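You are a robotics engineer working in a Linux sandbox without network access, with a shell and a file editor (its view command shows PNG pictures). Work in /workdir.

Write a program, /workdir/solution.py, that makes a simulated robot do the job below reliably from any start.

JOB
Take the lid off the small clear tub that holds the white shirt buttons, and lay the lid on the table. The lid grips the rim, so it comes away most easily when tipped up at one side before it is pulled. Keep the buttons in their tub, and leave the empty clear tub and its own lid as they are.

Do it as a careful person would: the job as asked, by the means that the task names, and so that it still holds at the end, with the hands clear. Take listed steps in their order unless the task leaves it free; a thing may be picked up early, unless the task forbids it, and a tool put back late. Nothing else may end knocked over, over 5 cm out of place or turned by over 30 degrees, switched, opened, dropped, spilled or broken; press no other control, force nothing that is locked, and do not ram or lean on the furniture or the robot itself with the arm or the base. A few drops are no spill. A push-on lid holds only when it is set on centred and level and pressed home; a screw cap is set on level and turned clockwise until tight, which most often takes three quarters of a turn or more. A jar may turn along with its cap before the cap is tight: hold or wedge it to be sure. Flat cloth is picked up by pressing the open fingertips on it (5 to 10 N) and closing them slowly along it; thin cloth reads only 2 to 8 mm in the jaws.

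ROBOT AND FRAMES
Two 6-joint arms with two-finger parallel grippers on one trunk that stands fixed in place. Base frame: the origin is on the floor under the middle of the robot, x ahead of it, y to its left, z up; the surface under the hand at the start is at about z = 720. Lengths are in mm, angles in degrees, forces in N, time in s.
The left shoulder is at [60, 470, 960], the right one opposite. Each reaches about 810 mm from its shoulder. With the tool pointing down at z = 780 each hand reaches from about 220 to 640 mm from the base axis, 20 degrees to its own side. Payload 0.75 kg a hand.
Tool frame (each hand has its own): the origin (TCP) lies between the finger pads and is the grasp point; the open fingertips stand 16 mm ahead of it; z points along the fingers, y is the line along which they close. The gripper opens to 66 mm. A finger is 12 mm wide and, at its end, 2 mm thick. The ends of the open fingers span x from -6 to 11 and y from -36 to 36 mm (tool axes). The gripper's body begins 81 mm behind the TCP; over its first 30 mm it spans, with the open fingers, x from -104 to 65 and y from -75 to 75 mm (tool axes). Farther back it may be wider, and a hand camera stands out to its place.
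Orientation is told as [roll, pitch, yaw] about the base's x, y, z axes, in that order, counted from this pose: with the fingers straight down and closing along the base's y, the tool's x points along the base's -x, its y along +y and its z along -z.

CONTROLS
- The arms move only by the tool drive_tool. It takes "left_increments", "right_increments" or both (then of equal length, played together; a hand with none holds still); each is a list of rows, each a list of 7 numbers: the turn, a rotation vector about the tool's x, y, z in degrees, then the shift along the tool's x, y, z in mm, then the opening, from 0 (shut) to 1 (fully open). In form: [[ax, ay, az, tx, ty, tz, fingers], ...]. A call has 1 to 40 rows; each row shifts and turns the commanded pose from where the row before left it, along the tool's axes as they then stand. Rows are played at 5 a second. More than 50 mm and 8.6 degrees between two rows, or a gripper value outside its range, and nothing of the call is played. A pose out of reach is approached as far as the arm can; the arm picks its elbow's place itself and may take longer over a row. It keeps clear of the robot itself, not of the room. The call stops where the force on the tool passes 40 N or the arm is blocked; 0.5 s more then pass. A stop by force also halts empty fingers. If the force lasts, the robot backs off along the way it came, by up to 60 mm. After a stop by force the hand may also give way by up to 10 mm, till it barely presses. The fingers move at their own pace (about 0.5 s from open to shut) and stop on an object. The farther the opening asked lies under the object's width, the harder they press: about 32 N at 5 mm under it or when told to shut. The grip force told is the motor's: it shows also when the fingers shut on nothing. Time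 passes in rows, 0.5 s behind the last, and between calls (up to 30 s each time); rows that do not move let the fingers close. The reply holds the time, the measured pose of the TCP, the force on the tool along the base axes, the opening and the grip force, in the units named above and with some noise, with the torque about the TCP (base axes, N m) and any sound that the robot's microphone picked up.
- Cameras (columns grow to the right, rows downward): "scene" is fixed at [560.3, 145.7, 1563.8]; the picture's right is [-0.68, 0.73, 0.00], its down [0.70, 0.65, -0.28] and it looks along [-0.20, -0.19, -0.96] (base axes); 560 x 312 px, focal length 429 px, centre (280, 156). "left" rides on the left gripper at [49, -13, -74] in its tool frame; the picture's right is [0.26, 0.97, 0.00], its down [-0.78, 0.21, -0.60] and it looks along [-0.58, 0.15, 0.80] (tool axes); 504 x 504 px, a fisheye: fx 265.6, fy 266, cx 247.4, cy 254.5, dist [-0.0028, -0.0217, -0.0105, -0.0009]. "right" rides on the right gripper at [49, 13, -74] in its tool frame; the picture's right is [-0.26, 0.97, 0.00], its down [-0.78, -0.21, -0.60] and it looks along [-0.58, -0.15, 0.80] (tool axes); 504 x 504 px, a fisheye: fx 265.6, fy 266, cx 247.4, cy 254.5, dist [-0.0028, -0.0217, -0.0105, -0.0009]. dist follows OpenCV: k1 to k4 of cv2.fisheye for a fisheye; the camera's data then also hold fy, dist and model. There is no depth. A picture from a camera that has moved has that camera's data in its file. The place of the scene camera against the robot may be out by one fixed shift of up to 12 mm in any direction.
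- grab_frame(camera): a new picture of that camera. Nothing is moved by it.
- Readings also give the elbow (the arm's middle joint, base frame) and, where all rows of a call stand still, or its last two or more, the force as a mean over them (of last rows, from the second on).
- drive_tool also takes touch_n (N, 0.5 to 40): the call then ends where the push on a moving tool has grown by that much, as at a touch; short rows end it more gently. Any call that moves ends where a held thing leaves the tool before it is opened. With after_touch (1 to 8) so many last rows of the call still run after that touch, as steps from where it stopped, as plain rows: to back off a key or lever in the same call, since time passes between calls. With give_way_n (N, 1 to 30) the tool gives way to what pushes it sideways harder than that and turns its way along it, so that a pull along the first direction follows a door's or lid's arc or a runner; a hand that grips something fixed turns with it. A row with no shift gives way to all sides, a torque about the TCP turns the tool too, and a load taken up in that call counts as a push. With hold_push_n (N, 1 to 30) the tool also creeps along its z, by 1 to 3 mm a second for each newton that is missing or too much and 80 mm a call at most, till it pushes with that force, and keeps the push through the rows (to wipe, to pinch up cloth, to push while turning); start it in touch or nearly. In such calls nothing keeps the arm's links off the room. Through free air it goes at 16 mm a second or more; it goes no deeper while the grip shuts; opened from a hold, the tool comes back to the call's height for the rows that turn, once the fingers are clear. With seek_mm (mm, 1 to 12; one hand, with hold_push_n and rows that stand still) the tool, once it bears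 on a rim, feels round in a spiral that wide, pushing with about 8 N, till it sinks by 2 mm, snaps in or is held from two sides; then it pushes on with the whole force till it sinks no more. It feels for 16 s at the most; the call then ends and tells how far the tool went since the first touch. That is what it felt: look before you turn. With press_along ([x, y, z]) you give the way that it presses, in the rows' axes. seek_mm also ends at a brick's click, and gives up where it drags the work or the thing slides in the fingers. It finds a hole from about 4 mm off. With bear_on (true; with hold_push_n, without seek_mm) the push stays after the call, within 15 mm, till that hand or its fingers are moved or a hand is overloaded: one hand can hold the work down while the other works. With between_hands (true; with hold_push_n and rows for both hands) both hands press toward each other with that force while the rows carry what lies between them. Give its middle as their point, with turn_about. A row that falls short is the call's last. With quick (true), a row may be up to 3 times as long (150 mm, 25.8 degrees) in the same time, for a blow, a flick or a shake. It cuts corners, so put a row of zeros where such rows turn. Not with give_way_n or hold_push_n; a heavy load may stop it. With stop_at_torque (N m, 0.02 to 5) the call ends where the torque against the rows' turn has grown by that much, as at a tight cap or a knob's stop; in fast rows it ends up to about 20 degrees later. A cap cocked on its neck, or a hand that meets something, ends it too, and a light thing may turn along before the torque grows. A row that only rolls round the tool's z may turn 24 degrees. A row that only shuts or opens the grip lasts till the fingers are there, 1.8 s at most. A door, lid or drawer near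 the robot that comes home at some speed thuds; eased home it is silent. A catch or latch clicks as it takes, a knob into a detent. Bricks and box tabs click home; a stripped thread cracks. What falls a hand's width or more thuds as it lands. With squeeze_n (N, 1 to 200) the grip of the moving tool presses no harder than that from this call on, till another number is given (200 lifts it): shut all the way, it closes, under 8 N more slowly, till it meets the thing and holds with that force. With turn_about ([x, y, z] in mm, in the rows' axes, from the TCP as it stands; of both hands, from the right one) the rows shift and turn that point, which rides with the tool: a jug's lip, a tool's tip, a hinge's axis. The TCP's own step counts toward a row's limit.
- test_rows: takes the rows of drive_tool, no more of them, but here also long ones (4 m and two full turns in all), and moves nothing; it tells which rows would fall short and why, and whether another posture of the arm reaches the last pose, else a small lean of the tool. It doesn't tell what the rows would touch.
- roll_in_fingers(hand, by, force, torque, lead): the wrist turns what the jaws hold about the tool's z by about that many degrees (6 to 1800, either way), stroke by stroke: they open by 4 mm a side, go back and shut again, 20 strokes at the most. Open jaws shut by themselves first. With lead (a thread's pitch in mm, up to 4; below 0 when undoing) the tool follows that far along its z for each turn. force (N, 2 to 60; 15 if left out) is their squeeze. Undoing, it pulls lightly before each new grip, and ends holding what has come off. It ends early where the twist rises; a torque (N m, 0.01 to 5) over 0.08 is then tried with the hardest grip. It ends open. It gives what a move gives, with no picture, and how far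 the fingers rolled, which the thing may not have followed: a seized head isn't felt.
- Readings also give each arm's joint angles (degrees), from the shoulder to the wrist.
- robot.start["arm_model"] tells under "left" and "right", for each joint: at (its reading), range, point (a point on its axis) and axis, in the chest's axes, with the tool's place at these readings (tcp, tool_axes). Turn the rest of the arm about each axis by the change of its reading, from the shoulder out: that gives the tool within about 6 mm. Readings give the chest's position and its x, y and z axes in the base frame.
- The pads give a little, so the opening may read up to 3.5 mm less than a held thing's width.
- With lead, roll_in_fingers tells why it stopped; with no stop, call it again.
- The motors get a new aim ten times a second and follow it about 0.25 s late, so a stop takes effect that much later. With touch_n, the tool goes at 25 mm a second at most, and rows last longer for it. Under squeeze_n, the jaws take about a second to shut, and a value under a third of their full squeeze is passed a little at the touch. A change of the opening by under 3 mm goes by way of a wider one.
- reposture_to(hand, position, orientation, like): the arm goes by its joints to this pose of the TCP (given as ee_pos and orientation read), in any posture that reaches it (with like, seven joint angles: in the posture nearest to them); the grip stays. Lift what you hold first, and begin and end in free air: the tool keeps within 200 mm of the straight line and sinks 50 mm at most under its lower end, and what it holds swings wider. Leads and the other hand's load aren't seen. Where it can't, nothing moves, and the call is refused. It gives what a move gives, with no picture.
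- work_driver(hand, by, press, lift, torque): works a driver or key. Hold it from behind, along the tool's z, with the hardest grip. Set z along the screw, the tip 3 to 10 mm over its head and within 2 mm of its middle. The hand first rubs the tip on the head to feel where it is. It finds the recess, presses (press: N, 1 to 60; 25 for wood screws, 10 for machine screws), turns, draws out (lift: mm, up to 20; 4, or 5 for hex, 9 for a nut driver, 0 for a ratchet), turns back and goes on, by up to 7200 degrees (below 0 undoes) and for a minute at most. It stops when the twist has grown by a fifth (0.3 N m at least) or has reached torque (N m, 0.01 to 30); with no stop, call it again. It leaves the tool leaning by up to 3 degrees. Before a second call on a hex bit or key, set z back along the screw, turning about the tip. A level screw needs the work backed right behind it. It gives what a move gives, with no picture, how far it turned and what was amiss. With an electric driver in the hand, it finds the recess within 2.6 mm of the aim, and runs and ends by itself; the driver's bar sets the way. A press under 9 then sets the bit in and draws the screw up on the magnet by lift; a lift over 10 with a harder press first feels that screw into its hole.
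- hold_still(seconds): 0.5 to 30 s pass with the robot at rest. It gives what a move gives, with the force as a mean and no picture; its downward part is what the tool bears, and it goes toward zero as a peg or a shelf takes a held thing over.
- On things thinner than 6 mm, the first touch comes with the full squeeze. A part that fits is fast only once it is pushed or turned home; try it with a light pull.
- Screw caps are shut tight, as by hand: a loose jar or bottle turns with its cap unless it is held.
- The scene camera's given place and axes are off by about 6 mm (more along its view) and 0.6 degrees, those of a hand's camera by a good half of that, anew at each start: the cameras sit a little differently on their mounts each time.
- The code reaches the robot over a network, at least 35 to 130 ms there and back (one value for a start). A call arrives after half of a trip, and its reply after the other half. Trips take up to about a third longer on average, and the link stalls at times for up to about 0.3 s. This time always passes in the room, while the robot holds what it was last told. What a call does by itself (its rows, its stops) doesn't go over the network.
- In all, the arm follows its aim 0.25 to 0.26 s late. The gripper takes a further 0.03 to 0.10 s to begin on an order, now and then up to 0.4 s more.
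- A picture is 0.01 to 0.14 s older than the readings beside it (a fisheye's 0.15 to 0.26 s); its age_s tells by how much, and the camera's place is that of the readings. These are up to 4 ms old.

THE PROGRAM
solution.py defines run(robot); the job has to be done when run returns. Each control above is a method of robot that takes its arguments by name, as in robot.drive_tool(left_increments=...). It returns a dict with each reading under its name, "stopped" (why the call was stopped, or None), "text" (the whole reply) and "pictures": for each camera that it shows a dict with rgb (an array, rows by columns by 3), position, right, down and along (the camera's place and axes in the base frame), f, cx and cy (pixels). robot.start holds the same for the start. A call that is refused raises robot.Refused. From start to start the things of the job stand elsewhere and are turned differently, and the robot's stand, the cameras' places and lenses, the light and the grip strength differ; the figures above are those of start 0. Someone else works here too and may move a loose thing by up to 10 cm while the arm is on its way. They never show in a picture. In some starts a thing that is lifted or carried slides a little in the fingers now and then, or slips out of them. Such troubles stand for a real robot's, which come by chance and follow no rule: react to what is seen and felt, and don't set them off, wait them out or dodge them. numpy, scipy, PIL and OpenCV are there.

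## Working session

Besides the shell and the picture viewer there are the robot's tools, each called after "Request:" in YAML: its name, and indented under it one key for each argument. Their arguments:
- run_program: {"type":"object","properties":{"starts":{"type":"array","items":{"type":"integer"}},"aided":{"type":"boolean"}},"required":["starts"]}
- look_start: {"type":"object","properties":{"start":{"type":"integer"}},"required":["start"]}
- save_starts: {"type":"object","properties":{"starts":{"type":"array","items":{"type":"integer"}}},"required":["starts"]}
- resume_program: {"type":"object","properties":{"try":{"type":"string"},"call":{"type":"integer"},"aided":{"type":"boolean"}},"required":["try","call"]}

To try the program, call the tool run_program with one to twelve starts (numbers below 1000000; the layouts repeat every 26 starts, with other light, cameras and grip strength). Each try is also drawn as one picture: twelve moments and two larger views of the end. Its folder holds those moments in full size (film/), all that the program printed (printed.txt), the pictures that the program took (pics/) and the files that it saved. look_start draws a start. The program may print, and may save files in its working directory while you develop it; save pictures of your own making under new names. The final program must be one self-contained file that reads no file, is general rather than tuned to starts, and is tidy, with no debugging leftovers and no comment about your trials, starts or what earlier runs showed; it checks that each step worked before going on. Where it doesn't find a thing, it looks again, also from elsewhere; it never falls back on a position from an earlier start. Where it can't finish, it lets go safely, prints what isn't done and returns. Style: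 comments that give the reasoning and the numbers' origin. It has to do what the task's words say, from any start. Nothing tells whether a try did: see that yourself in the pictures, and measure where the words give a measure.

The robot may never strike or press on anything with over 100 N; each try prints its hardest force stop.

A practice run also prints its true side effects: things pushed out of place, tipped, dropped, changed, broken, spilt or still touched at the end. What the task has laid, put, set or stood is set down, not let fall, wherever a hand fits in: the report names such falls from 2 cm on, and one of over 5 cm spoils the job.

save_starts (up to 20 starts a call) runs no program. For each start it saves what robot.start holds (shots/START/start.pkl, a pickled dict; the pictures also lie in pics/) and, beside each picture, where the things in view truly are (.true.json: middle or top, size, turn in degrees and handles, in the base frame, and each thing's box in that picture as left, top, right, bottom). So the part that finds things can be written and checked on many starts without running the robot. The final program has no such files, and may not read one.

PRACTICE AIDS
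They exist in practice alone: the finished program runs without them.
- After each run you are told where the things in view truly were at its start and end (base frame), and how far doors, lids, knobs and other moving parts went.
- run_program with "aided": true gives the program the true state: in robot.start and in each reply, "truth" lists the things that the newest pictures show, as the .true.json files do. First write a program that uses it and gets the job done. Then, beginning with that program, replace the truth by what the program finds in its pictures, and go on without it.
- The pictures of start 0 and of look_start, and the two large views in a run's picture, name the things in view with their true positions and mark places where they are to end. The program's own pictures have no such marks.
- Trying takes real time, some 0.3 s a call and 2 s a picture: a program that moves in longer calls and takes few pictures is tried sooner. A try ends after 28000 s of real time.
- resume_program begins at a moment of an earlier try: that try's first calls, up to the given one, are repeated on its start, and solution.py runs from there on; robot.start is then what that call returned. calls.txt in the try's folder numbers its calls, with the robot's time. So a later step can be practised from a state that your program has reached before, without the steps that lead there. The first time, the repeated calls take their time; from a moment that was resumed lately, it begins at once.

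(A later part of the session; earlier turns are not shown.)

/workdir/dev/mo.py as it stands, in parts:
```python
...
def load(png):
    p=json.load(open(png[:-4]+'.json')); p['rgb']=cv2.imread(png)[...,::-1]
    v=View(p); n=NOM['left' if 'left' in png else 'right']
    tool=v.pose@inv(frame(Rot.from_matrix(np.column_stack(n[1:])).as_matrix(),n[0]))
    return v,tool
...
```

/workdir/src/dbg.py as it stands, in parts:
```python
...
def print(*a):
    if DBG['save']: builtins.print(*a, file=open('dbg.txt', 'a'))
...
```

Request:
run_program:
  starts: [1040,2601,5202,13003,26004,52005,78006,130007,260008,520009,780010,910011]
  aided: false

```text
start 1040: the program ran to its end; ended at 160 s after 84 calls; force stops 0; side effects: none; picture: runs/054_start1040/film.png
truly, at the start (base frame, mm): shirt button tub middle [560.0, 79.0, 782.0], turned 0.0 degrees; white table top [570.0, 165.0, 720.0], turned -90.0 degrees; scale middle [383.0, -260.0, 729.0], turned -87.0 degrees; shirt button tub lid middle [560.0, 79.0, 801.0], turned 0.0 degrees; 11 mm shirt button middle [548.0, 98.0, 766.0], turned -6.0 degrees; scale tare button middle [300.0, -319.0, 739.0], slid to -0.0 (shut 0.0, open 2.0); 11 mm shirt button middle [562.0, 97.0, 766.0], turned 50.0 degrees; 15 mm domed button middle [486.0, 411.0, 727.0], turned -26.0 degrees; 15 mm domed button middle [499.0, 412.0, 729.0], turned 84.0 degrees; 11 mm shirt button middle [557.0, 64.0, 766.0], turned 74.0 degrees; 12.5 mm button middle [508.0, 415.0, 730.0], turned -54.0 degrees; 15 mm button middle [498.0, 424.0, 730.0], turned 48.0 degrees; 11 mm shirt button middle [573.0, 79.0, 766.0], turned 41.0 degrees; 12.5 mm domed button middle [540.0, 405.0, 734.0], turned -161.0 degrees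; 12.5 mm button middle [520.0, 416.0, 728.0], turned -97.0 degrees; 15 mm flower button middle [515.0, 426.0, 730.0], turned 102.0 degrees
truly, at the end (base frame, mm): shirt button tub middle [564.0, 76.0, 782.0], turned 0.0 degrees; white table top [570.0, 165.0, 720.0], turned -90.0 degrees; scale middle [383.0, -260.0, 729.0], turned -87.0 degrees; shirt button tub lid middle [426.0, 96.0, 723.0], turned 1.0 degrees; scale tare button middle [300.0, -319.0, 739.0], slid to -0.0 (shut 0.0, open 2.0); 11 mm shirt button middle [552.0, 94.0, 766.0], turned -5.0 degrees; 15 mm domed button middle [486.0, 411.0, 727.0], turned -26.0 degrees; 11 mm shirt button middle [551.0, 78.0, 766.0], turned -7.0 degrees; 11 mm shirt button middle [566.0, 93.0, 766.0], turned 51.0 degrees; 15 mm domed button middle [499.0, 412.0, 729.0], turned 84.0 degrees; 12.5 mm button middle [508.0, 415.0, 730.0], turned -54.0 degrees; 15 mm button middle [498.0, 424.0, 730.0], turned 48.0 degrees; 11 mm shirt button middle [548.0, 59.0, 766.0], turned -3.0 degrees; 11 mm shirt button middle [565.0, 73.0, 766.0], turned 59.0 degrees; 11 mm shirt button middle [580.0, 90.0, 766.0], turned 82.0 degrees; 12.5 mm button middle [494.0, 427.0, 726.0], turned -141.0 degrees
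truly, parts that move: scale tare button slides from 0 (shut) to 2 (open) mm: -0 at the start, -0 to -0 on the way, -0 at the end
Done: the lid lies on the table.

start 2601: the program ran to its end; ended at 154 s after 83 calls; force stops 0; side effects: none; picture: runs/054_start2601/film.png
truly, at the start (base frame, mm): shirt button tub middle [560.0, 79.0, 782.0], turned 0.0 degrees; white table top [570.0, 165.0, 720.0], turned -90.0 degrees; 15 mm domed button middle [485.0, 411.0, 727.0], turned -26.0 degrees; 12.5 mm flower button middle [505.0, 403.0, 730.0], turned 52.0 degrees; 15 mm domed button middle [499.0, 413.0, 729.0], turned 84.0 degrees; 12.5 mm button middle [508.0, 415.0, 730.0], turned -53.0 degrees; 15 mm button middle [498.0, 424.0, 730.0], turned 48.0 degrees; 12.5 mm button middle [512.0, 405.0, 726.0], turned 176.0 degrees; 10 mm button middle [486.0, 430.0, 728.0], turned -159.0 degrees; 10 mm button middle [526.0, 405.0, 731.0], turned -140.0 degrees; shirt button tub lid middle [560.0, 79.0, 801.0], turned 0.0 degrees; 12.5 mm domed button middle [540.0, 405.0, 734.0], turned -161.0 degrees; 12.5 mm button middle [535.0, 403.0, 729.0], turned 42.0 degrees; 12.5 mm button middle [520.0, 416.0, 728.0], turned -97.0 degrees; 15 mm flower button middle [515.0, 426.0, 730.0], turned 102.0 degrees; 12.5 mm flower button middle [486.0, 442.0, 728.0], turned -63.0 degrees
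truly, at the end (base frame, mm): shirt button tub middle [556.0, 78.0, 782.0], turned 0.0 degrees; white table top [570.0, 165.0, 720.0], turned -90.0 degrees; 15 mm domed button middle [485.0, 411.0, 727.0], turned -26.0 degrees; 12.5 mm flower button middle [505.0, 403.0, 730.0], turned 52.0 degrees; 15 mm domed button middle [499.0, 413.0, 729.0], turned 84.0 degrees; 15 mm flower button middle [495.0, 410.0, 726.0], turned 81.0 degrees; 11 mm shirt button middle [548.0, 106.0, 776.0], turned -8.0 degrees; 12.5 mm button middle [508.0, 415.0, 730.0], turned -53.0 degrees; 15 mm button middle [498.0, 424.0, 730.0], turned 48.0 degrees; 12.5 mm button middle [512.0, 405.0, 726.0], turned 176.0 degrees; 10 mm button middle [486.0, 430.0, 728.0], turned -159.0 degrees; 10 mm button middle [526.0, 405.0, 731.0], turned -140.0 degrees; 12.5 mm domed button middle [540.0, 405.0, 734.0], turned -161.0 degrees; 12.5 mm button middle [535.0, 403.0, 729.0], turned 42.0 degrees; 12.5 mm button middle [520.0, 416.0, 728.0], turned -97.0 degrees; 15 mm flower button middle [515.0, 426.0, 730.0], turned 102.0 degrees
truly, parts that move: scale tare button slides from 0 (shut) to 2 (open) mm: -0 at the start, -0 to -0 on the way, -0 at the end
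Done: the lid lies on the table.

start 5202: the program ran to its end; ended at 176 s after 85 calls; force stops 0; side effects: none; picture: runs/054_start5202/film.png
truly, at the start (base frame, mm): shirt button tub middle [560.0, 29.0, 782.0], turned 0.0 degrees; white table top [570.0, 115.0, 720.0], turned -90.0 degrees; shirt button tub lid middle [560.0, 29.0, 801.0], turned 0.0 degrees; scale middle [538.0, -310.0, 729.0], turned -87.0 degrees; scale tare button middle [455.0, -370.0, 739.0], slid to -0.0 (shut 0.0, open 2.0); 11 mm shirt button middle [572.0, 11.0, 766.0], turned 41.0 degrees; 15 mm domed button middle [486.0, 361.0, 727.0], turned -26.0 degrees; 12.5 mm flower button middle [506.0, 353.0, 730.0], turned 52.0 degrees; 15 mm domed button middle [499.0, 362.0, 729.0], turned 84.0 degrees; 15 mm flower button middle [496.0, 360.0, 726.0], turned 81.0 degrees; 15 mm button middle [498.0, 374.0, 730.0], turned 48.0 degrees; 12.5 mm button middle [508.0, 365.0, 730.0], turned -54.0 degrees; 12.5 mm button middle [512.0, 354.0, 726.0], turned 176.0 degrees; 10 mm button middle [526.0, 355.0, 731.0], turned -140.0 degrees; sorting tub lid middle [590.0, 30.0, 758.0], turned -90.0 degrees; 12.5 mm domed button middle [540.0, 355.0, 734.0], turned -161.0 degrees
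truly, at the end (base frame, mm): shirt button tub middle [560.0, 23.0, 782.0], turned 0.0 degrees; white table top [570.0, 115.0, 720.0], turned -90.0 degrees; 11 mm shirt button middle [545.0, 5.0, 766.0], turned -3.0 degrees; 11 mm shirt button middle [558.0, 6.0, 766.0], turned 75.0 degrees; 11 mm shirt button middle [548.0, 24.0, 766.0], turned -7.0 degrees; scale middle [538.0, -310.0, 729.0], turned -87.0 degrees; scale tare button middle [455.0, -370.0, 739.0], slid to -0.0 (shut 0.0, open 2.0); shirt button tub lid middle [421.0, 46.0, 723.0], turned 2.0 degrees; 11 mm shirt button middle [573.0, 4.0, 766.0], turned 41.0 degrees; 11 mm shirt button middle [561.0, 20.0, 766.0], turned 58.0 degrees; 11 mm shirt button middle [548.0, 40.0, 766.0], turned -4.0 degrees; 11 mm shirt button middle [574.0, 21.0, 766.0], turned 41.0 degrees; 15 mm domed button middle [486.0, 361.0, 727.0], turned -26.0 degrees; 12.5 mm flower button middle [506.0, 353.0, 730.0], turned 52.0 degrees; 11 mm shirt button middle [562.0, 39.0, 766.0], turned 51.0 degrees; 15 mm domed button middle [499.0, 362.0, 729.0], turned 84.0 degrees
truly, parts that move: scale tare button slides from 0 (shut) to 2 (open) mm: -0 at the start, -0 to -0 on the way, -0 at the end
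Done: the lid lies on the table.

start 13003: the program ran to its end; ended at 162 s after 83 calls; force stops 0; side effects: none; picture: runs/054_start13003/film.png
truly, at the start (base frame, mm): shirt button tub middle [560.0, 79.0, 782.0], turned 0.0 degrees; white table top [570.0, 165.0, 720.0], turned -90.0 degrees; shirt button tub lid middle [560.0, 79.0, 801.0], turned 0.0 degrees; 15 mm domed button middle [485.0, 411.0, 727.0], turned -26.0 degrees; 12.5 mm flower button middle [505.0, 403.0, 730.0], turned 52.0 degrees; 15 mm domed button middle [499.0, 413.0, 729.0], turned 84.0 degrees; sorting tub lid middle [590.0, 80.0, 758.0], turned -90.0 degrees; 12.5 mm button middle [508.0, 415.0, 730.0], turned -53.0 degrees; 15 mm button middle [498.0, 424.0, 730.0], turned 48.0 degrees; 10 mm button middle [486.0, 430.0, 728.0], turned -159.0 degrees; 12.5 mm button middle [535.0, 403.0, 729.0], turned 42.0 degrees; 12.5 mm domed button middle [540.0, 405.0, 734.0], turned -161.0 degrees; 12.5 mm flower button middle [486.0, 442.0, 728.0], turned -63.0 degrees; 15 mm flower button middle [515.0, 426.0, 730.0], turned 102.0 degrees; 15 mm flower button middle [531.0, 423.0, 731.0], turned -61.0 degrees; 15 mm domed button middle [547.0, 408.0, 732.0], turned 43.0 degrees
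truly, at the end (base frame, mm): shirt button tub middle [560.0, 69.0, 782.0], turned 0.0 degrees; white table top [570.0, 165.0, 720.0], turned -90.0 degrees; shirt button tub lid middle [417.0, 83.0, 723.0], turned 2.0 degrees; 11 mm shirt button middle [548.0, 86.0, 766.0], turned -6.0 degrees; 11 mm shirt button middle [547.0, 71.0, 766.0], turned -8.0 degrees; 11 mm shirt button middle [562.0, 85.0, 766.0], turned 50.0 degrees; 11 mm shirt button middle [544.0, 52.0, 766.0], turned -4.0 degrees; 11 mm shirt button middle [561.0, 66.0, 766.0], turned 57.0 degrees; 11 mm shirt button middle [577.0, 82.0, 766.0], turned 81.0 degrees; 11 mm shirt button middle [557.0, 52.0, 766.0], turned 74.0 degrees; 11 mm shirt button middle [574.0, 68.0, 766.0], turned 41.0 degrees; 15 mm domed button middle [485.0, 411.0, 727.0], turned -26.0 degrees; 12.5 mm flower button middle [505.0, 403.0, 730.0], turned 52.0 degrees; 15 mm domed button middle [499.0, 413.0, 729.0], turned 84.0 degrees; 11 mm shirt button middle [572.0, 50.0, 766.0], turned 40.0 degrees; sorting tub lid middle [590.0, 80.0, 758.0], turned -90.0 degrees
truly, parts that move: scale tare button slides from 0 (shut) to 2 (open) mm: -0 at the start, -0 to -0 on the way, -0 at the end
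Done: the lid lies on the table.

start 26004: the program ran to its end; ended at 153 s after 87 calls; force stops 0; side effects: none; picture: runs/054_start26004/film.png
truly, at the start (base frame, mm): shirt button tub middle [560.0, 79.0, 782.0], turned 0.0 degrees; white table top [570.0, 165.0, 720.0], turned -90.0 degrees; shirt button tub lid middle [560.0, 79.0, 801.0], turned 0.0 degrees; 11 mm shirt button middle [547.0, 82.0, 766.0], turned -8.0 degrees; 11 mm shirt button middle [544.0, 63.0, 766.0], turned -4.0 degrees; 12.5 mm flower button middle [506.0, 403.0, 730.0], turned 52.0 degrees; 15 mm domed button middle [486.0, 411.0, 727.0], turned -26.0 degrees; 15 mm domed button middle [499.0, 412.0, 729.0], turned 84.0 degrees; sorting tub lid middle [590.0, 80.0, 758.0], turned -90.0 degrees; 12.5 mm domed button middle [540.0, 405.0, 734.0], turned -161.0 degrees; 12.5 mm button middle [508.0, 415.0, 730.0], turned -54.0 degrees; 15 mm button middle [498.0, 424.0, 730.0], turned 48.0 degrees; 15 mm domed button middle [547.0, 408.0, 732.0], turned 43.0 degrees; 12.5 mm button middle [520.0, 416.0, 728.0], turned -97.0 degrees; 15 mm flower button middle [561.0, 402.0, 732.0], turned -62.0 degrees; 15 mm flower button middle [515.0, 426.0, 730.0], turned 102.0 degrees
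truly, at the end (base frame, mm): shirt button tub middle [561.0, 74.0, 782.0], turned 1.0 degrees; white table top [570.0, 165.0, 720.0], turned -90.0 degrees; 11 mm shirt button middle [549.0, 92.0, 766.0], turned -4.0 degrees; shirt button tub lid middle [425.0, 121.0, 723.0], turned -2.0 degrees; 11 mm shirt button middle [563.0, 91.0, 766.0], turned 51.0 degrees; 11 mm shirt button middle [548.0, 76.0, 766.0], turned -7.0 degrees; 11 mm shirt button middle [578.0, 88.0, 766.0], turned 83.0 degrees; 11 mm shirt button middle [562.0, 72.0, 766.0], turned 59.0 degrees; 11 mm shirt button middle [546.0, 58.0, 766.0], turned -3.0 degrees; 11 mm shirt button middle [575.0, 73.0, 766.0], turned 42.0 degrees; 15 mm domed button middle [486.0, 411.0, 727.0], turned -26.0 degrees; 11 mm shirt button middle [559.0, 58.0, 766.0], turned 75.0 degrees; 15 mm domed button middle [499.0, 412.0, 729.0], turned 84.0 degrees; 15 mm flower button middle [496.0, 410.0, 726.0], turned 81.0 degrees; 12.5 mm domed button middle [540.0, 405.0, 734.0], turned -161.0 degrees; sorting tub lid middle [591.0, 81.0, 758.0], turned -90.0 degrees
Done: the lid lies on the table.

start 52005: the program ran to its end; ended at 156 s after 84 calls; force stops 0; side effects: none; picture: runs/054_start52005/film.png
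truly, at the start (base frame, mm): shirt button tub middle [560.0, 29.0, 782.0], turned 0.0 degrees; white table top [570.0, 115.0, 720.0], turned -90.0 degrees; scale middle [430.0, -310.0, 729.0], turned -87.0 degrees; shirt button tub lid middle [560.0, 29.0, 801.0], turned 0.0 degrees; 15 mm domed button middle [486.0, 361.0, 727.0], turned -26.0 degrees; 11 mm shirt button middle [547.0, 32.0, 766.0], turned -8.0 degrees; 15 mm domed button middle [499.0, 362.0, 729.0], turned 84.0 degrees; scale tare button middle [347.0, -369.0, 739.0], slid to -0.0 (shut 0.0, open 2.0); 11 mm shirt button middle [572.0, 11.0, 766.0], turned 41.0 degrees; 12.5 mm button middle [508.0, 365.0, 730.0], turned -54.0 degrees; 15 mm button middle [498.0, 374.0, 730.0], turned 48.0 degrees; 11 mm shirt button middle [576.0, 44.0, 766.0], turned 82.0 degrees; 11 mm shirt button middle [573.0, 29.0, 766.0], turned 41.0 degrees; 12.5 mm domed button middle [540.0, 355.0, 734.0], turned -161.0 degrees; 15 mm flower button middle [515.0, 376.0, 730.0], turned 102.0 degrees; 15 mm flower button middle [531.0, 373.0, 731.0], turned -61.0 degrees
truly, at the end (base frame, mm): shirt button tub middle [559.0, 21.0, 782.0], turned 1.0 degrees; white table top [570.0, 115.0, 720.0], turned -90.0 degrees; shirt button tub lid middle [427.0, 41.0, 723.0], turned 5.0 degrees; scale middle [430.0, -310.0, 729.0], turned -87.0 degrees; 11 mm shirt button middle [549.0, 51.0, 778.0], turned -5.0 degrees; 15 mm domed button middle [486.0, 361.0, 727.0], turned -26.0 degrees; 11 mm shirt button middle [544.0, 3.0, 766.0], turned -3.0 degrees; 11 mm shirt button middle [563.0, 50.0, 778.0], turned 51.0 degrees; 15 mm flower button middle [496.0, 360.0, 726.0], turned 81.0 degrees; 15 mm domed button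 middle [499.0, 362.0, 729.0], turned 84.0 degrees; 11 mm shirt button middle [557.0, 4.0, 766.0], turned 76.0 degrees; 11 mm shirt button middle [547.0, 22.0, 766.0], turned -6.0 degrees; 12.5 mm button middle [508.0, 365.0, 730.0], turned -54.0 degrees; 15 mm button middle [498.0, 374.0, 730.0], turned 48.0 degrees; 10 mm button middle [486.0, 380.0, 728.0], turned -159.0 degrees; 11 mm shirt button middle [578.0, 47.0, 777.0], turned 83.0 degrees
truly, parts that move: scale tare button slides from 0 (shut) to 2 (open) mm: -0 at the start, -0 to -0 on the way, -0 at the end
Done: the lid lies on the table.

start 78006: the program ran to its end; ended at 163 s after 84 calls; force stops 0; side effects: none; picture: runs/054_start78006/film.png
truly, at the start (base frame, mm): shirt button tub middle [560.0, 79.0, 782.0], turned 0.0 degrees; white table top [570.0, 165.0, 720.0], turned -90.0 degrees; shirt button tub lid middle [560.0, 79.0, 801.0], turned 0.0 degrees; sorting tub lid middle [590.0, 80.0, 758.0], turned -90.0 degrees; 12.5 mm flower button middle [506.0, 403.0, 730.0], turned 52.0 degrees; 15 mm domed button middle [486.0, 411.0, 727.0], turned -26.0 degrees; 10 mm button middle [526.0, 405.0, 731.0], turned -140.0 degrees; 12.5 mm button middle [512.0, 404.0, 726.0], turned 176.0 degrees; 15 mm flower button middle [496.0, 410.0, 726.0], turned 81.0 degrees; 15 mm domed button middle [499.0, 412.0, 729.0], turned 84.0 degrees; sorting tub middle [590.0, 80.0, 740.0], turned -90.0 degrees; 12.5 mm domed button middle [540.0, 405.0, 734.0], turned -161.0 degrees; 12.5 mm button middle [535.0, 403.0, 729.0], turned 42.0 degrees; 12.5 mm button middle [508.0, 415.0, 730.0], turned -54.0 degrees; 12.5 mm button middle [524.0, 407.0, 726.0], turned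 144.0 degrees; 15 mm button middle [498.0, 424.0, 730.0], turned 48.0 degrees
truly, at the end (base frame, mm): shirt button tub middle [562.0, 69.0, 782.0], turned 0.0 degrees; white table top [570.0, 165.0, 720.0], turned -90.0 degrees; 11 mm shirt button middle [551.0, 86.0, 766.0], turned -5.0 degrees; shirt button tub lid middle [424.0, 104.0, 723.0], turned 1.0 degrees; 11 mm shirt button middle [564.0, 86.0, 766.0], turned 51.0 degrees; 11 mm shirt button middle [550.0, 71.0, 766.0], turned -7.0 degrees; 11 mm shirt button middle [579.0, 83.0, 766.0], turned 82.0 degrees; 11 mm shirt button middle [563.0, 66.0, 766.0], turned 58.0 degrees; 11 mm shirt button middle [547.0, 52.0, 766.0], turned -3.0 degrees; 11 mm shirt button middle [576.0, 68.0, 766.0], turned 41.0 degrees; 11 mm shirt button middle [560.0, 52.0, 766.0], turned 75.0 degrees; sorting tub lid middle [590.0, 80.0, 758.0], turned -90.0 degrees; 11 mm shirt button middle [575.0, 50.0, 766.0], turned 42.0 degrees; 12.5 mm flower button middle [506.0, 403.0, 730.0], turned 52.0 degrees; 15 mm domed button middle [486.0, 411.0, 727.0], turned -26.0 degrees; 10 mm button middle [526.0, 405.0, 731.0], turned -140.0 degrees
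truly, parts that move: scale tare button slides from 0 (shut) to 2 (open) mm: -0 at the start, -0 to -0 on the way, -0 at the end
Done: the lid lies on the table.

start 130007: the program ran to its end; ended at 160 s after 83 calls; force stops 0; side effects: none; picture: runs/054_start130007/film.png
truly, at the start (base frame, mm): shirt button tub middle [560.0, 29.0, 782.0], turned 0.0 degrees; white table top [570.0, 115.0, 720.0], turned -90.0 degrees; scale middle [432.0, -310.0, 729.0], turned -87.0 degrees; scale tare button middle [349.0, -369.0, 739.0], slid to -0.0 (shut 0.0, open 2.0); shirt button tub lid middle [560.0, 29.0, 801.0], turned 0.0 degrees; 15 mm domed button middle [486.0, 361.0, 727.0], turned -26.0 degrees; 15 mm domed button middle [499.0, 362.0, 729.0], turned 84.0 degrees; 12.5 mm button middle [508.0, 365.0, 730.0], turned -54.0 degrees; 15 mm button middle [498.0, 374.0, 730.0], turned 48.0 degrees; 12.5 mm button middle [512.0, 354.0, 726.0], turned 176.0 degrees; 10 mm button middle [526.0, 355.0, 731.0], turned -140.0 degrees; 12.5 mm button middle [524.0, 357.0, 726.0], turned 144.0 degrees; 12.5 mm domed button middle [540.0, 355.0, 734.0], turned -161.0 degrees; 12.5 mm button middle [535.0, 353.0, 729.0], turned 42.0 degrees; 15 mm flower button middle [515.0, 376.0, 730.0], turned 102.0 degrees; 12.5 mm flower button middle [535.0, 353.0, 726.0], turned 172.0 degrees
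truly, at the end (base frame, mm): shirt button tub middle [561.0, 26.0, 782.0], turned 0.0 degrees; white table top [570.0, 115.0, 720.0], turned -90.0 degrees; scale middle [432.0, -310.0, 729.0], turned -87.0 degrees; scale tare button middle [349.0, -369.0, 739.0], slid to -0.0 (shut 0.0, open 2.0); shirt button tub lid middle [425.0, 43.0, 723.0], turned -2.0 degrees; 11 mm shirt button middle [546.0, 9.0, 766.0], turned -4.0 degrees; 11 mm shirt button middle [559.0, 10.0, 766.0], turned 75.0 degrees; 11 mm shirt button middle [549.0, 44.0, 766.0], turned -5.0 degrees; 11 mm shirt button middle [549.0, 28.0, 766.0], turned -7.0 degrees; 11 mm shirt button middle [574.0, 7.0, 766.0], turned 41.0 degrees; 11 mm shirt button middle [562.0, 23.0, 766.0], turned 58.0 degrees; 11 mm shirt button middle [563.0, 43.0, 766.0], turned 50.0 degrees; 15 mm domed button middle [486.0, 361.0, 727.0], turned -26.0 degrees; 15 mm domed button middle [499.0, 362.0, 729.0], turned 84.0 degrees; 11 mm shirt button middle [575.0, 25.0, 766.0], turned 41.0 degrees; 12.5 mm button middle [508.0, 365.0, 730.0], turned -54.0 degrees
truly, parts that move: scale tare button slides from 0 (shut) to 2 (open) mm: -0 at the start, -0 to -0 on the way, -0 at the end
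Done: the lid lies on the table.

start 260008: the program ran to its end; ended at 160 s after 84 calls; force stops 0; side effects: none; picture: runs/054_start260008/film.png
truly, at the start (base frame, mm): shirt button tub middle [560.0, 79.0, 782.0], turned 0.0 degrees; white table top [570.0, 165.0, 720.0], turned -90.0 degrees; 15 mm domed button middle [485.0, 411.0, 727.0], turned -26.0 degrees; 12.5 mm flower button middle [505.0, 403.0, 730.0], turned 52.0 degrees; 15 mm flower button middle [495.0, 410.0, 726.0], turned 81.0 degrees; 15 mm domed button middle [499.0, 413.0, 729.0], turned 84.0 degrees; 15 mm button middle [498.0, 424.0, 730.0], turned 48.0 degrees; 12.5 mm button middle [508.0, 415.0, 730.0], turned -53.0 degrees; 12.5 mm button middle [512.0, 405.0, 726.0], turned 176.0 degrees; 10 mm button middle [486.0, 430.0, 728.0], turned -159.0 degrees; 10 mm button middle [526.0, 405.0, 731.0], turned -140.0 degrees; shirt button tub lid middle [560.0, 79.0, 801.0], turned 0.0 degrees; 12.5 mm button middle [524.0, 407.0, 726.0], turned 144.0 degrees; 12.5 mm flower button middle [486.0, 442.0, 728.0], turned -63.0 degrees; 12.5 mm button middle [520.0, 416.0, 728.0], turned -97.0 degrees; 12.5 mm button middle [535.0, 403.0, 729.0], turned 42.0 degrees
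truly, at the end (base frame, mm): shirt button tub middle [559.0, 72.0, 782.0], turned -1.0 degrees; white table top [570.0, 165.0, 720.0], turned -90.0 degrees; 15 mm domed button middle [485.0, 411.0, 727.0], turned -26.0 degrees; 12.5 mm flower button middle [505.0, 403.0, 730.0], turned 52.0 degrees; shirt button tub lid middle [423.0, 97.0, 723.0], turned -1.0 degrees; 15 mm flower button middle [495.0, 410.0, 726.0], turned 81.0 degrees; 15 mm domed button middle [499.0, 413.0, 729.0], turned 84.0 degrees; 15 mm button middle [498.0, 424.0, 730.0], turned 48.0 degrees; 10 mm button middle [486.0, 430.0, 728.0], turned -159.0 degrees; 12.5 mm button middle [512.0, 405.0, 726.0], turned 176.0 degrees; 12.5 mm button middle [508.0, 415.0, 730.0], turned -53.0 degrees; 10 mm button middle [526.0, 405.0, 731.0], turned -140.0 degrees; 12.5 mm button middle [494.0, 427.0, 726.0], turned -141.0 degrees; 12.5 mm button middle [524.0, 407.0, 726.0], turned 144.0 degrees; 12.5 mm flower button middle [486.0, 442.0, 728.0], turned -63.0 degrees; 12.5 mm button middle [520.0, 416.0, 728.0], turned -97.0 degrees
Done: the lid lies on the table.

start 520009: the program ran to its end; ended at 155 s after 82 calls; force stops 0; side effects: none; picture: runs/054_start520009/film.png
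truly, at the start (base frame, mm): shirt button tub middle [560.0, 79.0, 782.0], turned 0.0 degrees; white table top [570.0, 165.0, 720.0], turned -90.0 degrees; 12.5 mm flower button middle [505.0, 403.0, 730.0], turned 52.0 degrees; 10 mm button middle [526.0, 405.0, 731.0], turned -140.0 degrees; 12.5 mm domed button middle [540.0, 405.0, 734.0], turned -161.0 degrees; 12.5 mm button middle [535.0, 403.0, 729.0], turned 42.0 degrees; 15 mm domed button middle [499.0, 413.0, 729.0], turned 84.0 degrees; 15 mm domed button middle [485.0, 411.0, 727.0], turned -26.0 degrees; 12.5 mm button middle [508.0, 415.0, 730.0], turned -53.0 degrees; 12.5 mm button middle [512.0, 405.0, 726.0], turned 176.0 degrees; 15 mm flower button middle [495.0, 410.0, 726.0], turned 81.0 degrees; 15 mm domed button middle [547.0, 408.0, 732.0], turned 43.0 degrees; 15 mm flower button middle [561.0, 402.0, 732.0], turned -62.0 degrees; 15 mm button middle [498.0, 424.0, 730.0], turned 48.0 degrees; 12.5 mm button middle [520.0, 416.0, 728.0], turned -97.0 degrees; 15 mm flower button middle [515.0, 426.0, 730.0], turned 102.0 degrees
truly, at the end (base frame, mm): shirt button tub middle [560.0, 77.0, 782.0], turned -2.0 degrees; white table top [570.0, 165.0, 720.0], turned -90.0 degrees; 12.5 mm flower button middle [505.0, 403.0, 730.0], turned 52.0 degrees; 10 mm button middle [526.0, 405.0, 731.0], turned -140.0 degrees; 12.5 mm domed button middle [540.0, 405.0, 734.0], turned -161.0 degrees; 15 mm domed button middle [499.0, 413.0, 729.0], turned 84.0 degrees; 15 mm domed button middle [485.0, 411.0, 727.0], turned -26.0 degrees; 12.5 mm button middle [512.0, 405.0, 726.0], turned 176.0 degrees; 12.5 mm button middle [508.0, 415.0, 730.0], turned -53.0 degrees; 15 mm flower button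 middle [495.0, 410.0, 726.0], turned 81.0 degrees; 15 mm domed button middle [547.0, 408.0, 732.0], turned 43.0 degrees; 12.5 mm button middle [524.0, 407.0, 726.0], turned 144.0 degrees; 15 mm flower button middle [561.0, 402.0, 732.0], turned -62.0 degrees; 15 mm button middle [498.0, 424.0, 730.0], turned 48.0 degrees; 12.5 mm button middle [520.0, 416.0, 728.0], turned -97.0 degrees; 15 mm flower button middle [515.0, 426.0, 730.0], turned 102.0 degrees
truly, parts that move: scale tare button slides from 0 (shut) to 2 (open) mm: -0 at the start, -0 to -0 on the way, -0 at the end
Done: the lid lies on the table.

start 780010: the program ran to its end; ended at 154 s after 85 calls; force stops 0; side effects: none; picture: runs/054_start780010/film.png
truly, at the start (base frame, mm): shirt button tub middle [560.0, 79.0, 782.0], turned 0.0 degrees; white table top [570.0, 165.0, 720.0], turned -90.0 degrees; shirt button tub lid middle [560.0, 79.0, 801.0], turned 0.0 degrees; 11 mm shirt button middle [547.0, 82.0, 766.0], turned -8.0 degrees; scale tare button middle [487.0, -211.0, 739.0], slid to -0.0 (shut 0.0, open 2.0); sorting tub lid middle [590.0, 80.0, 758.0], turned -90.0 degrees; thread spool middle [420.0, -301.0, 741.0], turned -90.0 degrees; sorting tub middle [590.0, 80.0, 740.0], turned -90.0 degrees; scale middle [570.0, -151.0, 729.0], turned -87.0 degrees; 15 mm domed button middle [486.0, 411.0, 727.0], turned -26.0 degrees; 15 mm domed button middle [499.0, 412.0, 729.0], turned 84.0 degrees; 12.5 mm button middle [508.0, 415.0, 730.0], turned -54.0 degrees; 15 mm button middle [498.0, 424.0, 730.0], turned 48.0 degrees; 12.5 mm domed button middle [540.0, 405.0, 734.0], turned -161.0 degrees; 12.5 mm button middle [520.0, 416.0,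 728.0], turned -97.0 degrees; 15 mm flower button middle [515.0, 426.0, 730.0], turned 102.0 degrees
truly, at the end (base frame, mm): shirt button tub middle [563.0, 74.0, 782.0], turned 1.0 degrees; white table top [570.0, 165.0, 720.0], turned -90.0 degrees; shirt button tub lid middle [424.0, 110.0, 723.0], turned 3.0 degrees; 11 mm shirt button middle [551.0, 92.0, 766.0], turned -5.0 degrees; scale tare button middle [487.0, -211.0, 739.0], slid to -0.0 (shut 0.0, open 2.0); 11 mm shirt button middle [550.0, 76.0, 766.0], turned -7.0 degrees; 11 mm shirt button middle [565.0, 91.0, 766.0], turned 51.0 degrees; 11 mm shirt button middle [548.0, 58.0, 766.0], turned -3.0 degrees; 11 mm shirt button middle [564.0, 72.0, 766.0], turned 58.0 degrees; 11 mm shirt button middle [561.0, 58.0, 766.0], turned 75.0 degrees; 11 mm shirt button middle [579.0, 88.0, 766.0], turned 83.0 degrees; 11 mm shirt button middle [577.0, 73.0, 766.0], turned 42.0 degrees; thread spool middle [420.0, -301.0, 741.0], turned -90.0 degrees; 11 mm shirt button middle [576.0, 56.0, 766.0], turned 42.0 degrees; sorting tub lid middle [590.0, 80.0, 758.0], turned -90.0 degrees; scale middle [570.0, -151.0, 729.0], turned -87.0 degrees
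truly, parts that move: scale tare button slides from 0 (shut) to 2 (open) mm: -0 at the start, -0 to -0 on the way, -0 at the end
Done: the lid lies on the table.

start 910011: the program ran to its end; ended at 155 s after 83 calls; force stops 0; side effects: none; picture: runs/054_start910011/film.png
truly, at the start (base frame, mm): shirt button tub middle [560.0, 79.0, 782.0], turned 0.0 degrees; white table top [570.0, 165.0, 720.0], turned -90.0 degrees; 12.5 mm flower button middle [506.0, 403.0, 730.0], turned 52.0 degrees; 15 mm domed button middle [486.0, 411.0, 727.0], turned -26.0 degrees; 15 mm domed button middle [499.0, 412.0, 729.0], turned 84.0 degrees; 15 mm flower button middle [496.0, 410.0, 726.0], turned 81.0 degrees; 12.5 mm button middle [508.0, 415.0, 730.0], turned -54.0 degrees; 10 mm button middle [526.0, 405.0, 731.0], turned -140.0 degrees; 15 mm button middle [498.0, 424.0, 730.0], turned 48.0 degrees; 10 mm button middle [486.0, 430.0, 728.0], turned -159.0 degrees; 12.5 mm domed button middle [540.0, 405.0, 734.0], turned -161.0 degrees; 12.5 mm button middle [535.0, 403.0, 729.0], turned 42.0 degrees; 12.5 mm button middle [524.0, 407.0, 726.0], turned 144.0 degrees; 12.5 mm button middle [520.0, 416.0, 728.0], turned -97.0 degrees; 15 mm flower button middle [515.0, 426.0, 730.0], turned 102.0 degrees; 15 mm domed button middle [547.0, 408.0, 732.0], turned 43.0 degrees
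truly, at the end (base frame, mm): shirt button tub middle [561.0, 72.0, 782.0], turned -1.0 degrees; white table top [570.0, 165.0, 720.0], turned -90.0 degrees; 12.5 mm flower button middle [506.0, 403.0, 730.0], turned 52.0 degrees; 15 mm domed button middle [486.0, 411.0, 727.0], turned -26.0 degrees; 15 mm domed button middle [499.0, 412.0, 729.0], turned 84.0 degrees; 15 mm flower button middle [496.0, 410.0, 726.0], turned 81.0 degrees; 12.5 mm button middle [508.0, 415.0, 730.0], turned -54.0 degrees; 10 mm button middle [526.0, 405.0, 731.0], turned -140.0 degrees; 12.5 mm button middle [512.0, 404.0, 726.0], turned 176.0 degrees; 15 mm button middle [498.0, 424.0, 730.0], turned 48.0 degrees; 10 mm button middle [486.0, 430.0, 728.0], turned -159.0 degrees; 12.5 mm domed button middle [540.0, 405.0, 734.0], turned -161.0 degrees; 12.5 mm button middle [535.0, 403.0, 729.0], turned 42.0 degrees; 12.5 mm button middle [524.0, 407.0, 726.0], turned 144.0 degrees; 12.5 mm button middle [494.0, 427.0, 726.0], turned -141.0 degrees; 12.5 mm button middle [520.0, 416.0, 728.0], turned -97.0 degrees
Done: the lid lies on the table.
```

```bash
cd /workdir && ls runs/054_start2601 runs/054_start2601/film runs/054_start2601/pics | head -80; python3 - <<'E'
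from PIL import Image
import glob
for f in sorted(glob.glob('/workdir/runs/054_start2601/film/*'))[-4:]:
    if f.endswith('png'): print(f, Image.open(f).size)
print(Image.open('/workdir/runs/054_start2601/film.png').size)
E
```

```text
runs/054_start2601:
calls.txt
film
film.png
pics
printed.txt
solution.py

runs/054_start2601/film:
00_0s.png
01_7s.png
02_28s.png
03_39s.png
04_50s.png
05_64s.png
06_82s.png
07_93s.png
08_106s.png
09_115s.png
10_138s.png
11_154s.png

runs/054_start2601/pics:
000_left.json
000_left.png
000_right.json
000_right.png
000_scene.json
000_scene.png
001_scene.json
001_scene.png
004_left.json
004_left.png
007_left.json
007_left.png
009_right.json
009_right.png
012_right.json
012_right.png
014_left.json
014_left.png
018_right.json
018_right.png
023_right.json
023_right.png
050_right.json
050_right.png
052_right.json
052_right.png
064_left.json
064_left.png
068_left.json
068_left.png
082_scene.json
082_scene.png
092_left.json
092_left.png
096_right.json
096_right.png
/workdir/runs/054_start2601/film/08_106s.png (640, 400)
/workdir/runs/054_start2601/film/09_115s.png (640, 400)
/workdir/runs/054_start2601/film/10_138s.png (640, 400)
/workdir/runs/054_start2601/film/11_154s.png (640, 400)
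(1280, 1000)
```

View /workdir/runs/054_start2601/film.png

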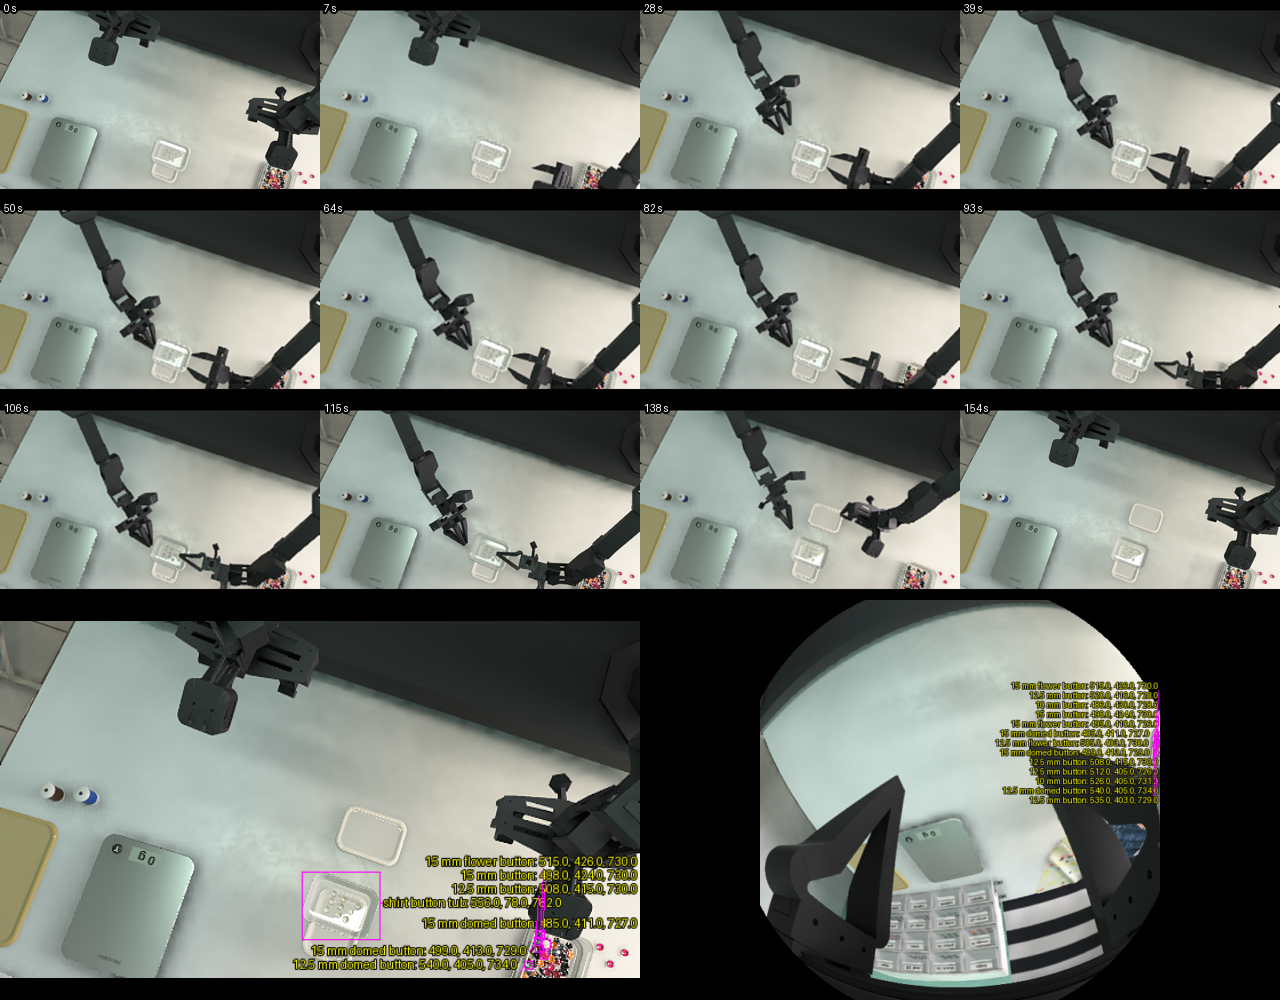

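```bash
cd /workdir && cat > dev/ends.py <<'E'
import sys,glob
from PIL import Image,ImageDraw
ds=sorted(glob.glob('/workdir/runs/'+sys.argv[1]),key=lambda d:int(d.split('start')[-1]))
W=Image.new('RGB',(4*340,((len(ds)+3)//4)*340))
for i,d in enumerate(ds):
    im=Image.open(sorted(glob.glob(d+'/film/*.png'))[-1]).crop((255,175,425,345)).resize((340,340),Image.LANCZOS)
    ImageDraw.Draw(im).text((4,4),d.split('start')[-1],fill=(255,0,0))
    W.paste(im,(i%4*340,i//4*340))
W.save('/workdir/pics/ends.png')
E
python3 dev/ends.py '054_*'
cat > dev/hover.py <<'E'
import glob,pickle,numpy as np,collections
n=0
for d in sorted(glob.glob('/workdir/runs/0[2-5]*')):
    out=[];any_=False
    for f in sorted(glob.glob(d+'/f[0-9]*.pkl')):
        try: t=pickle.load(open(f,'rb')).get('truth')
        except Exception: continue
        if not t: continue
        any_=True
        tub=[x for x in t if x['name']=='shirt button tub']
        b=[x for x in t if '11 mm shirt' in x['name']]
        if tub and b:
            h=[tuple(int(v) for v in x['centre']) for x in b if x['centre'][2]-tub[0]['centre'][2]>-12]
            if h and tub[0]['tilt']<2: out.append((f[-7:-4],[int(v) for v in tub[0]['centre']],h))
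    n+=any_
    if out: print(d.split('/')[-1],out[0],len(out))
print(n)
E
python3 dev/hover.py | tail -40
```

```text
022_start5 ('f15', [562, 25, 782], [(580, 43, 774)]) 3
024_start1 ('f12', [559, 81, 782], [(548, 103, 772)]) 8
026_start12 ('f12', [553, 25, 782], [(573, 44, 776)]) 4
026_start16 ('f12', [558, 73, 782], [(555, 63, 776)]) 4
032_start135 ('f12', [560, 30, 782], [(572, 17, 775)]) 5
040_start151 ('f10', [562, 81, 782], [(548, 69, 776)]) 3
040_start152 ('f70', [562, 31, 782], [(566, 63, 775), (552, 58, 776), (580, 59, 776)]) 11
042_start130 ('f10', [561, 81, 782], [(550, 113, 778)]) 4
042_start160 ('f15', [559, 79, 782], [(573, 65, 777)]) 4
052_start183 ('f09', [559, 77, 782], [(576, 98, 779)]) 4
052_start187 ('f09', [560, 29, 782], [(551, 52, 778)]) 4
68
```

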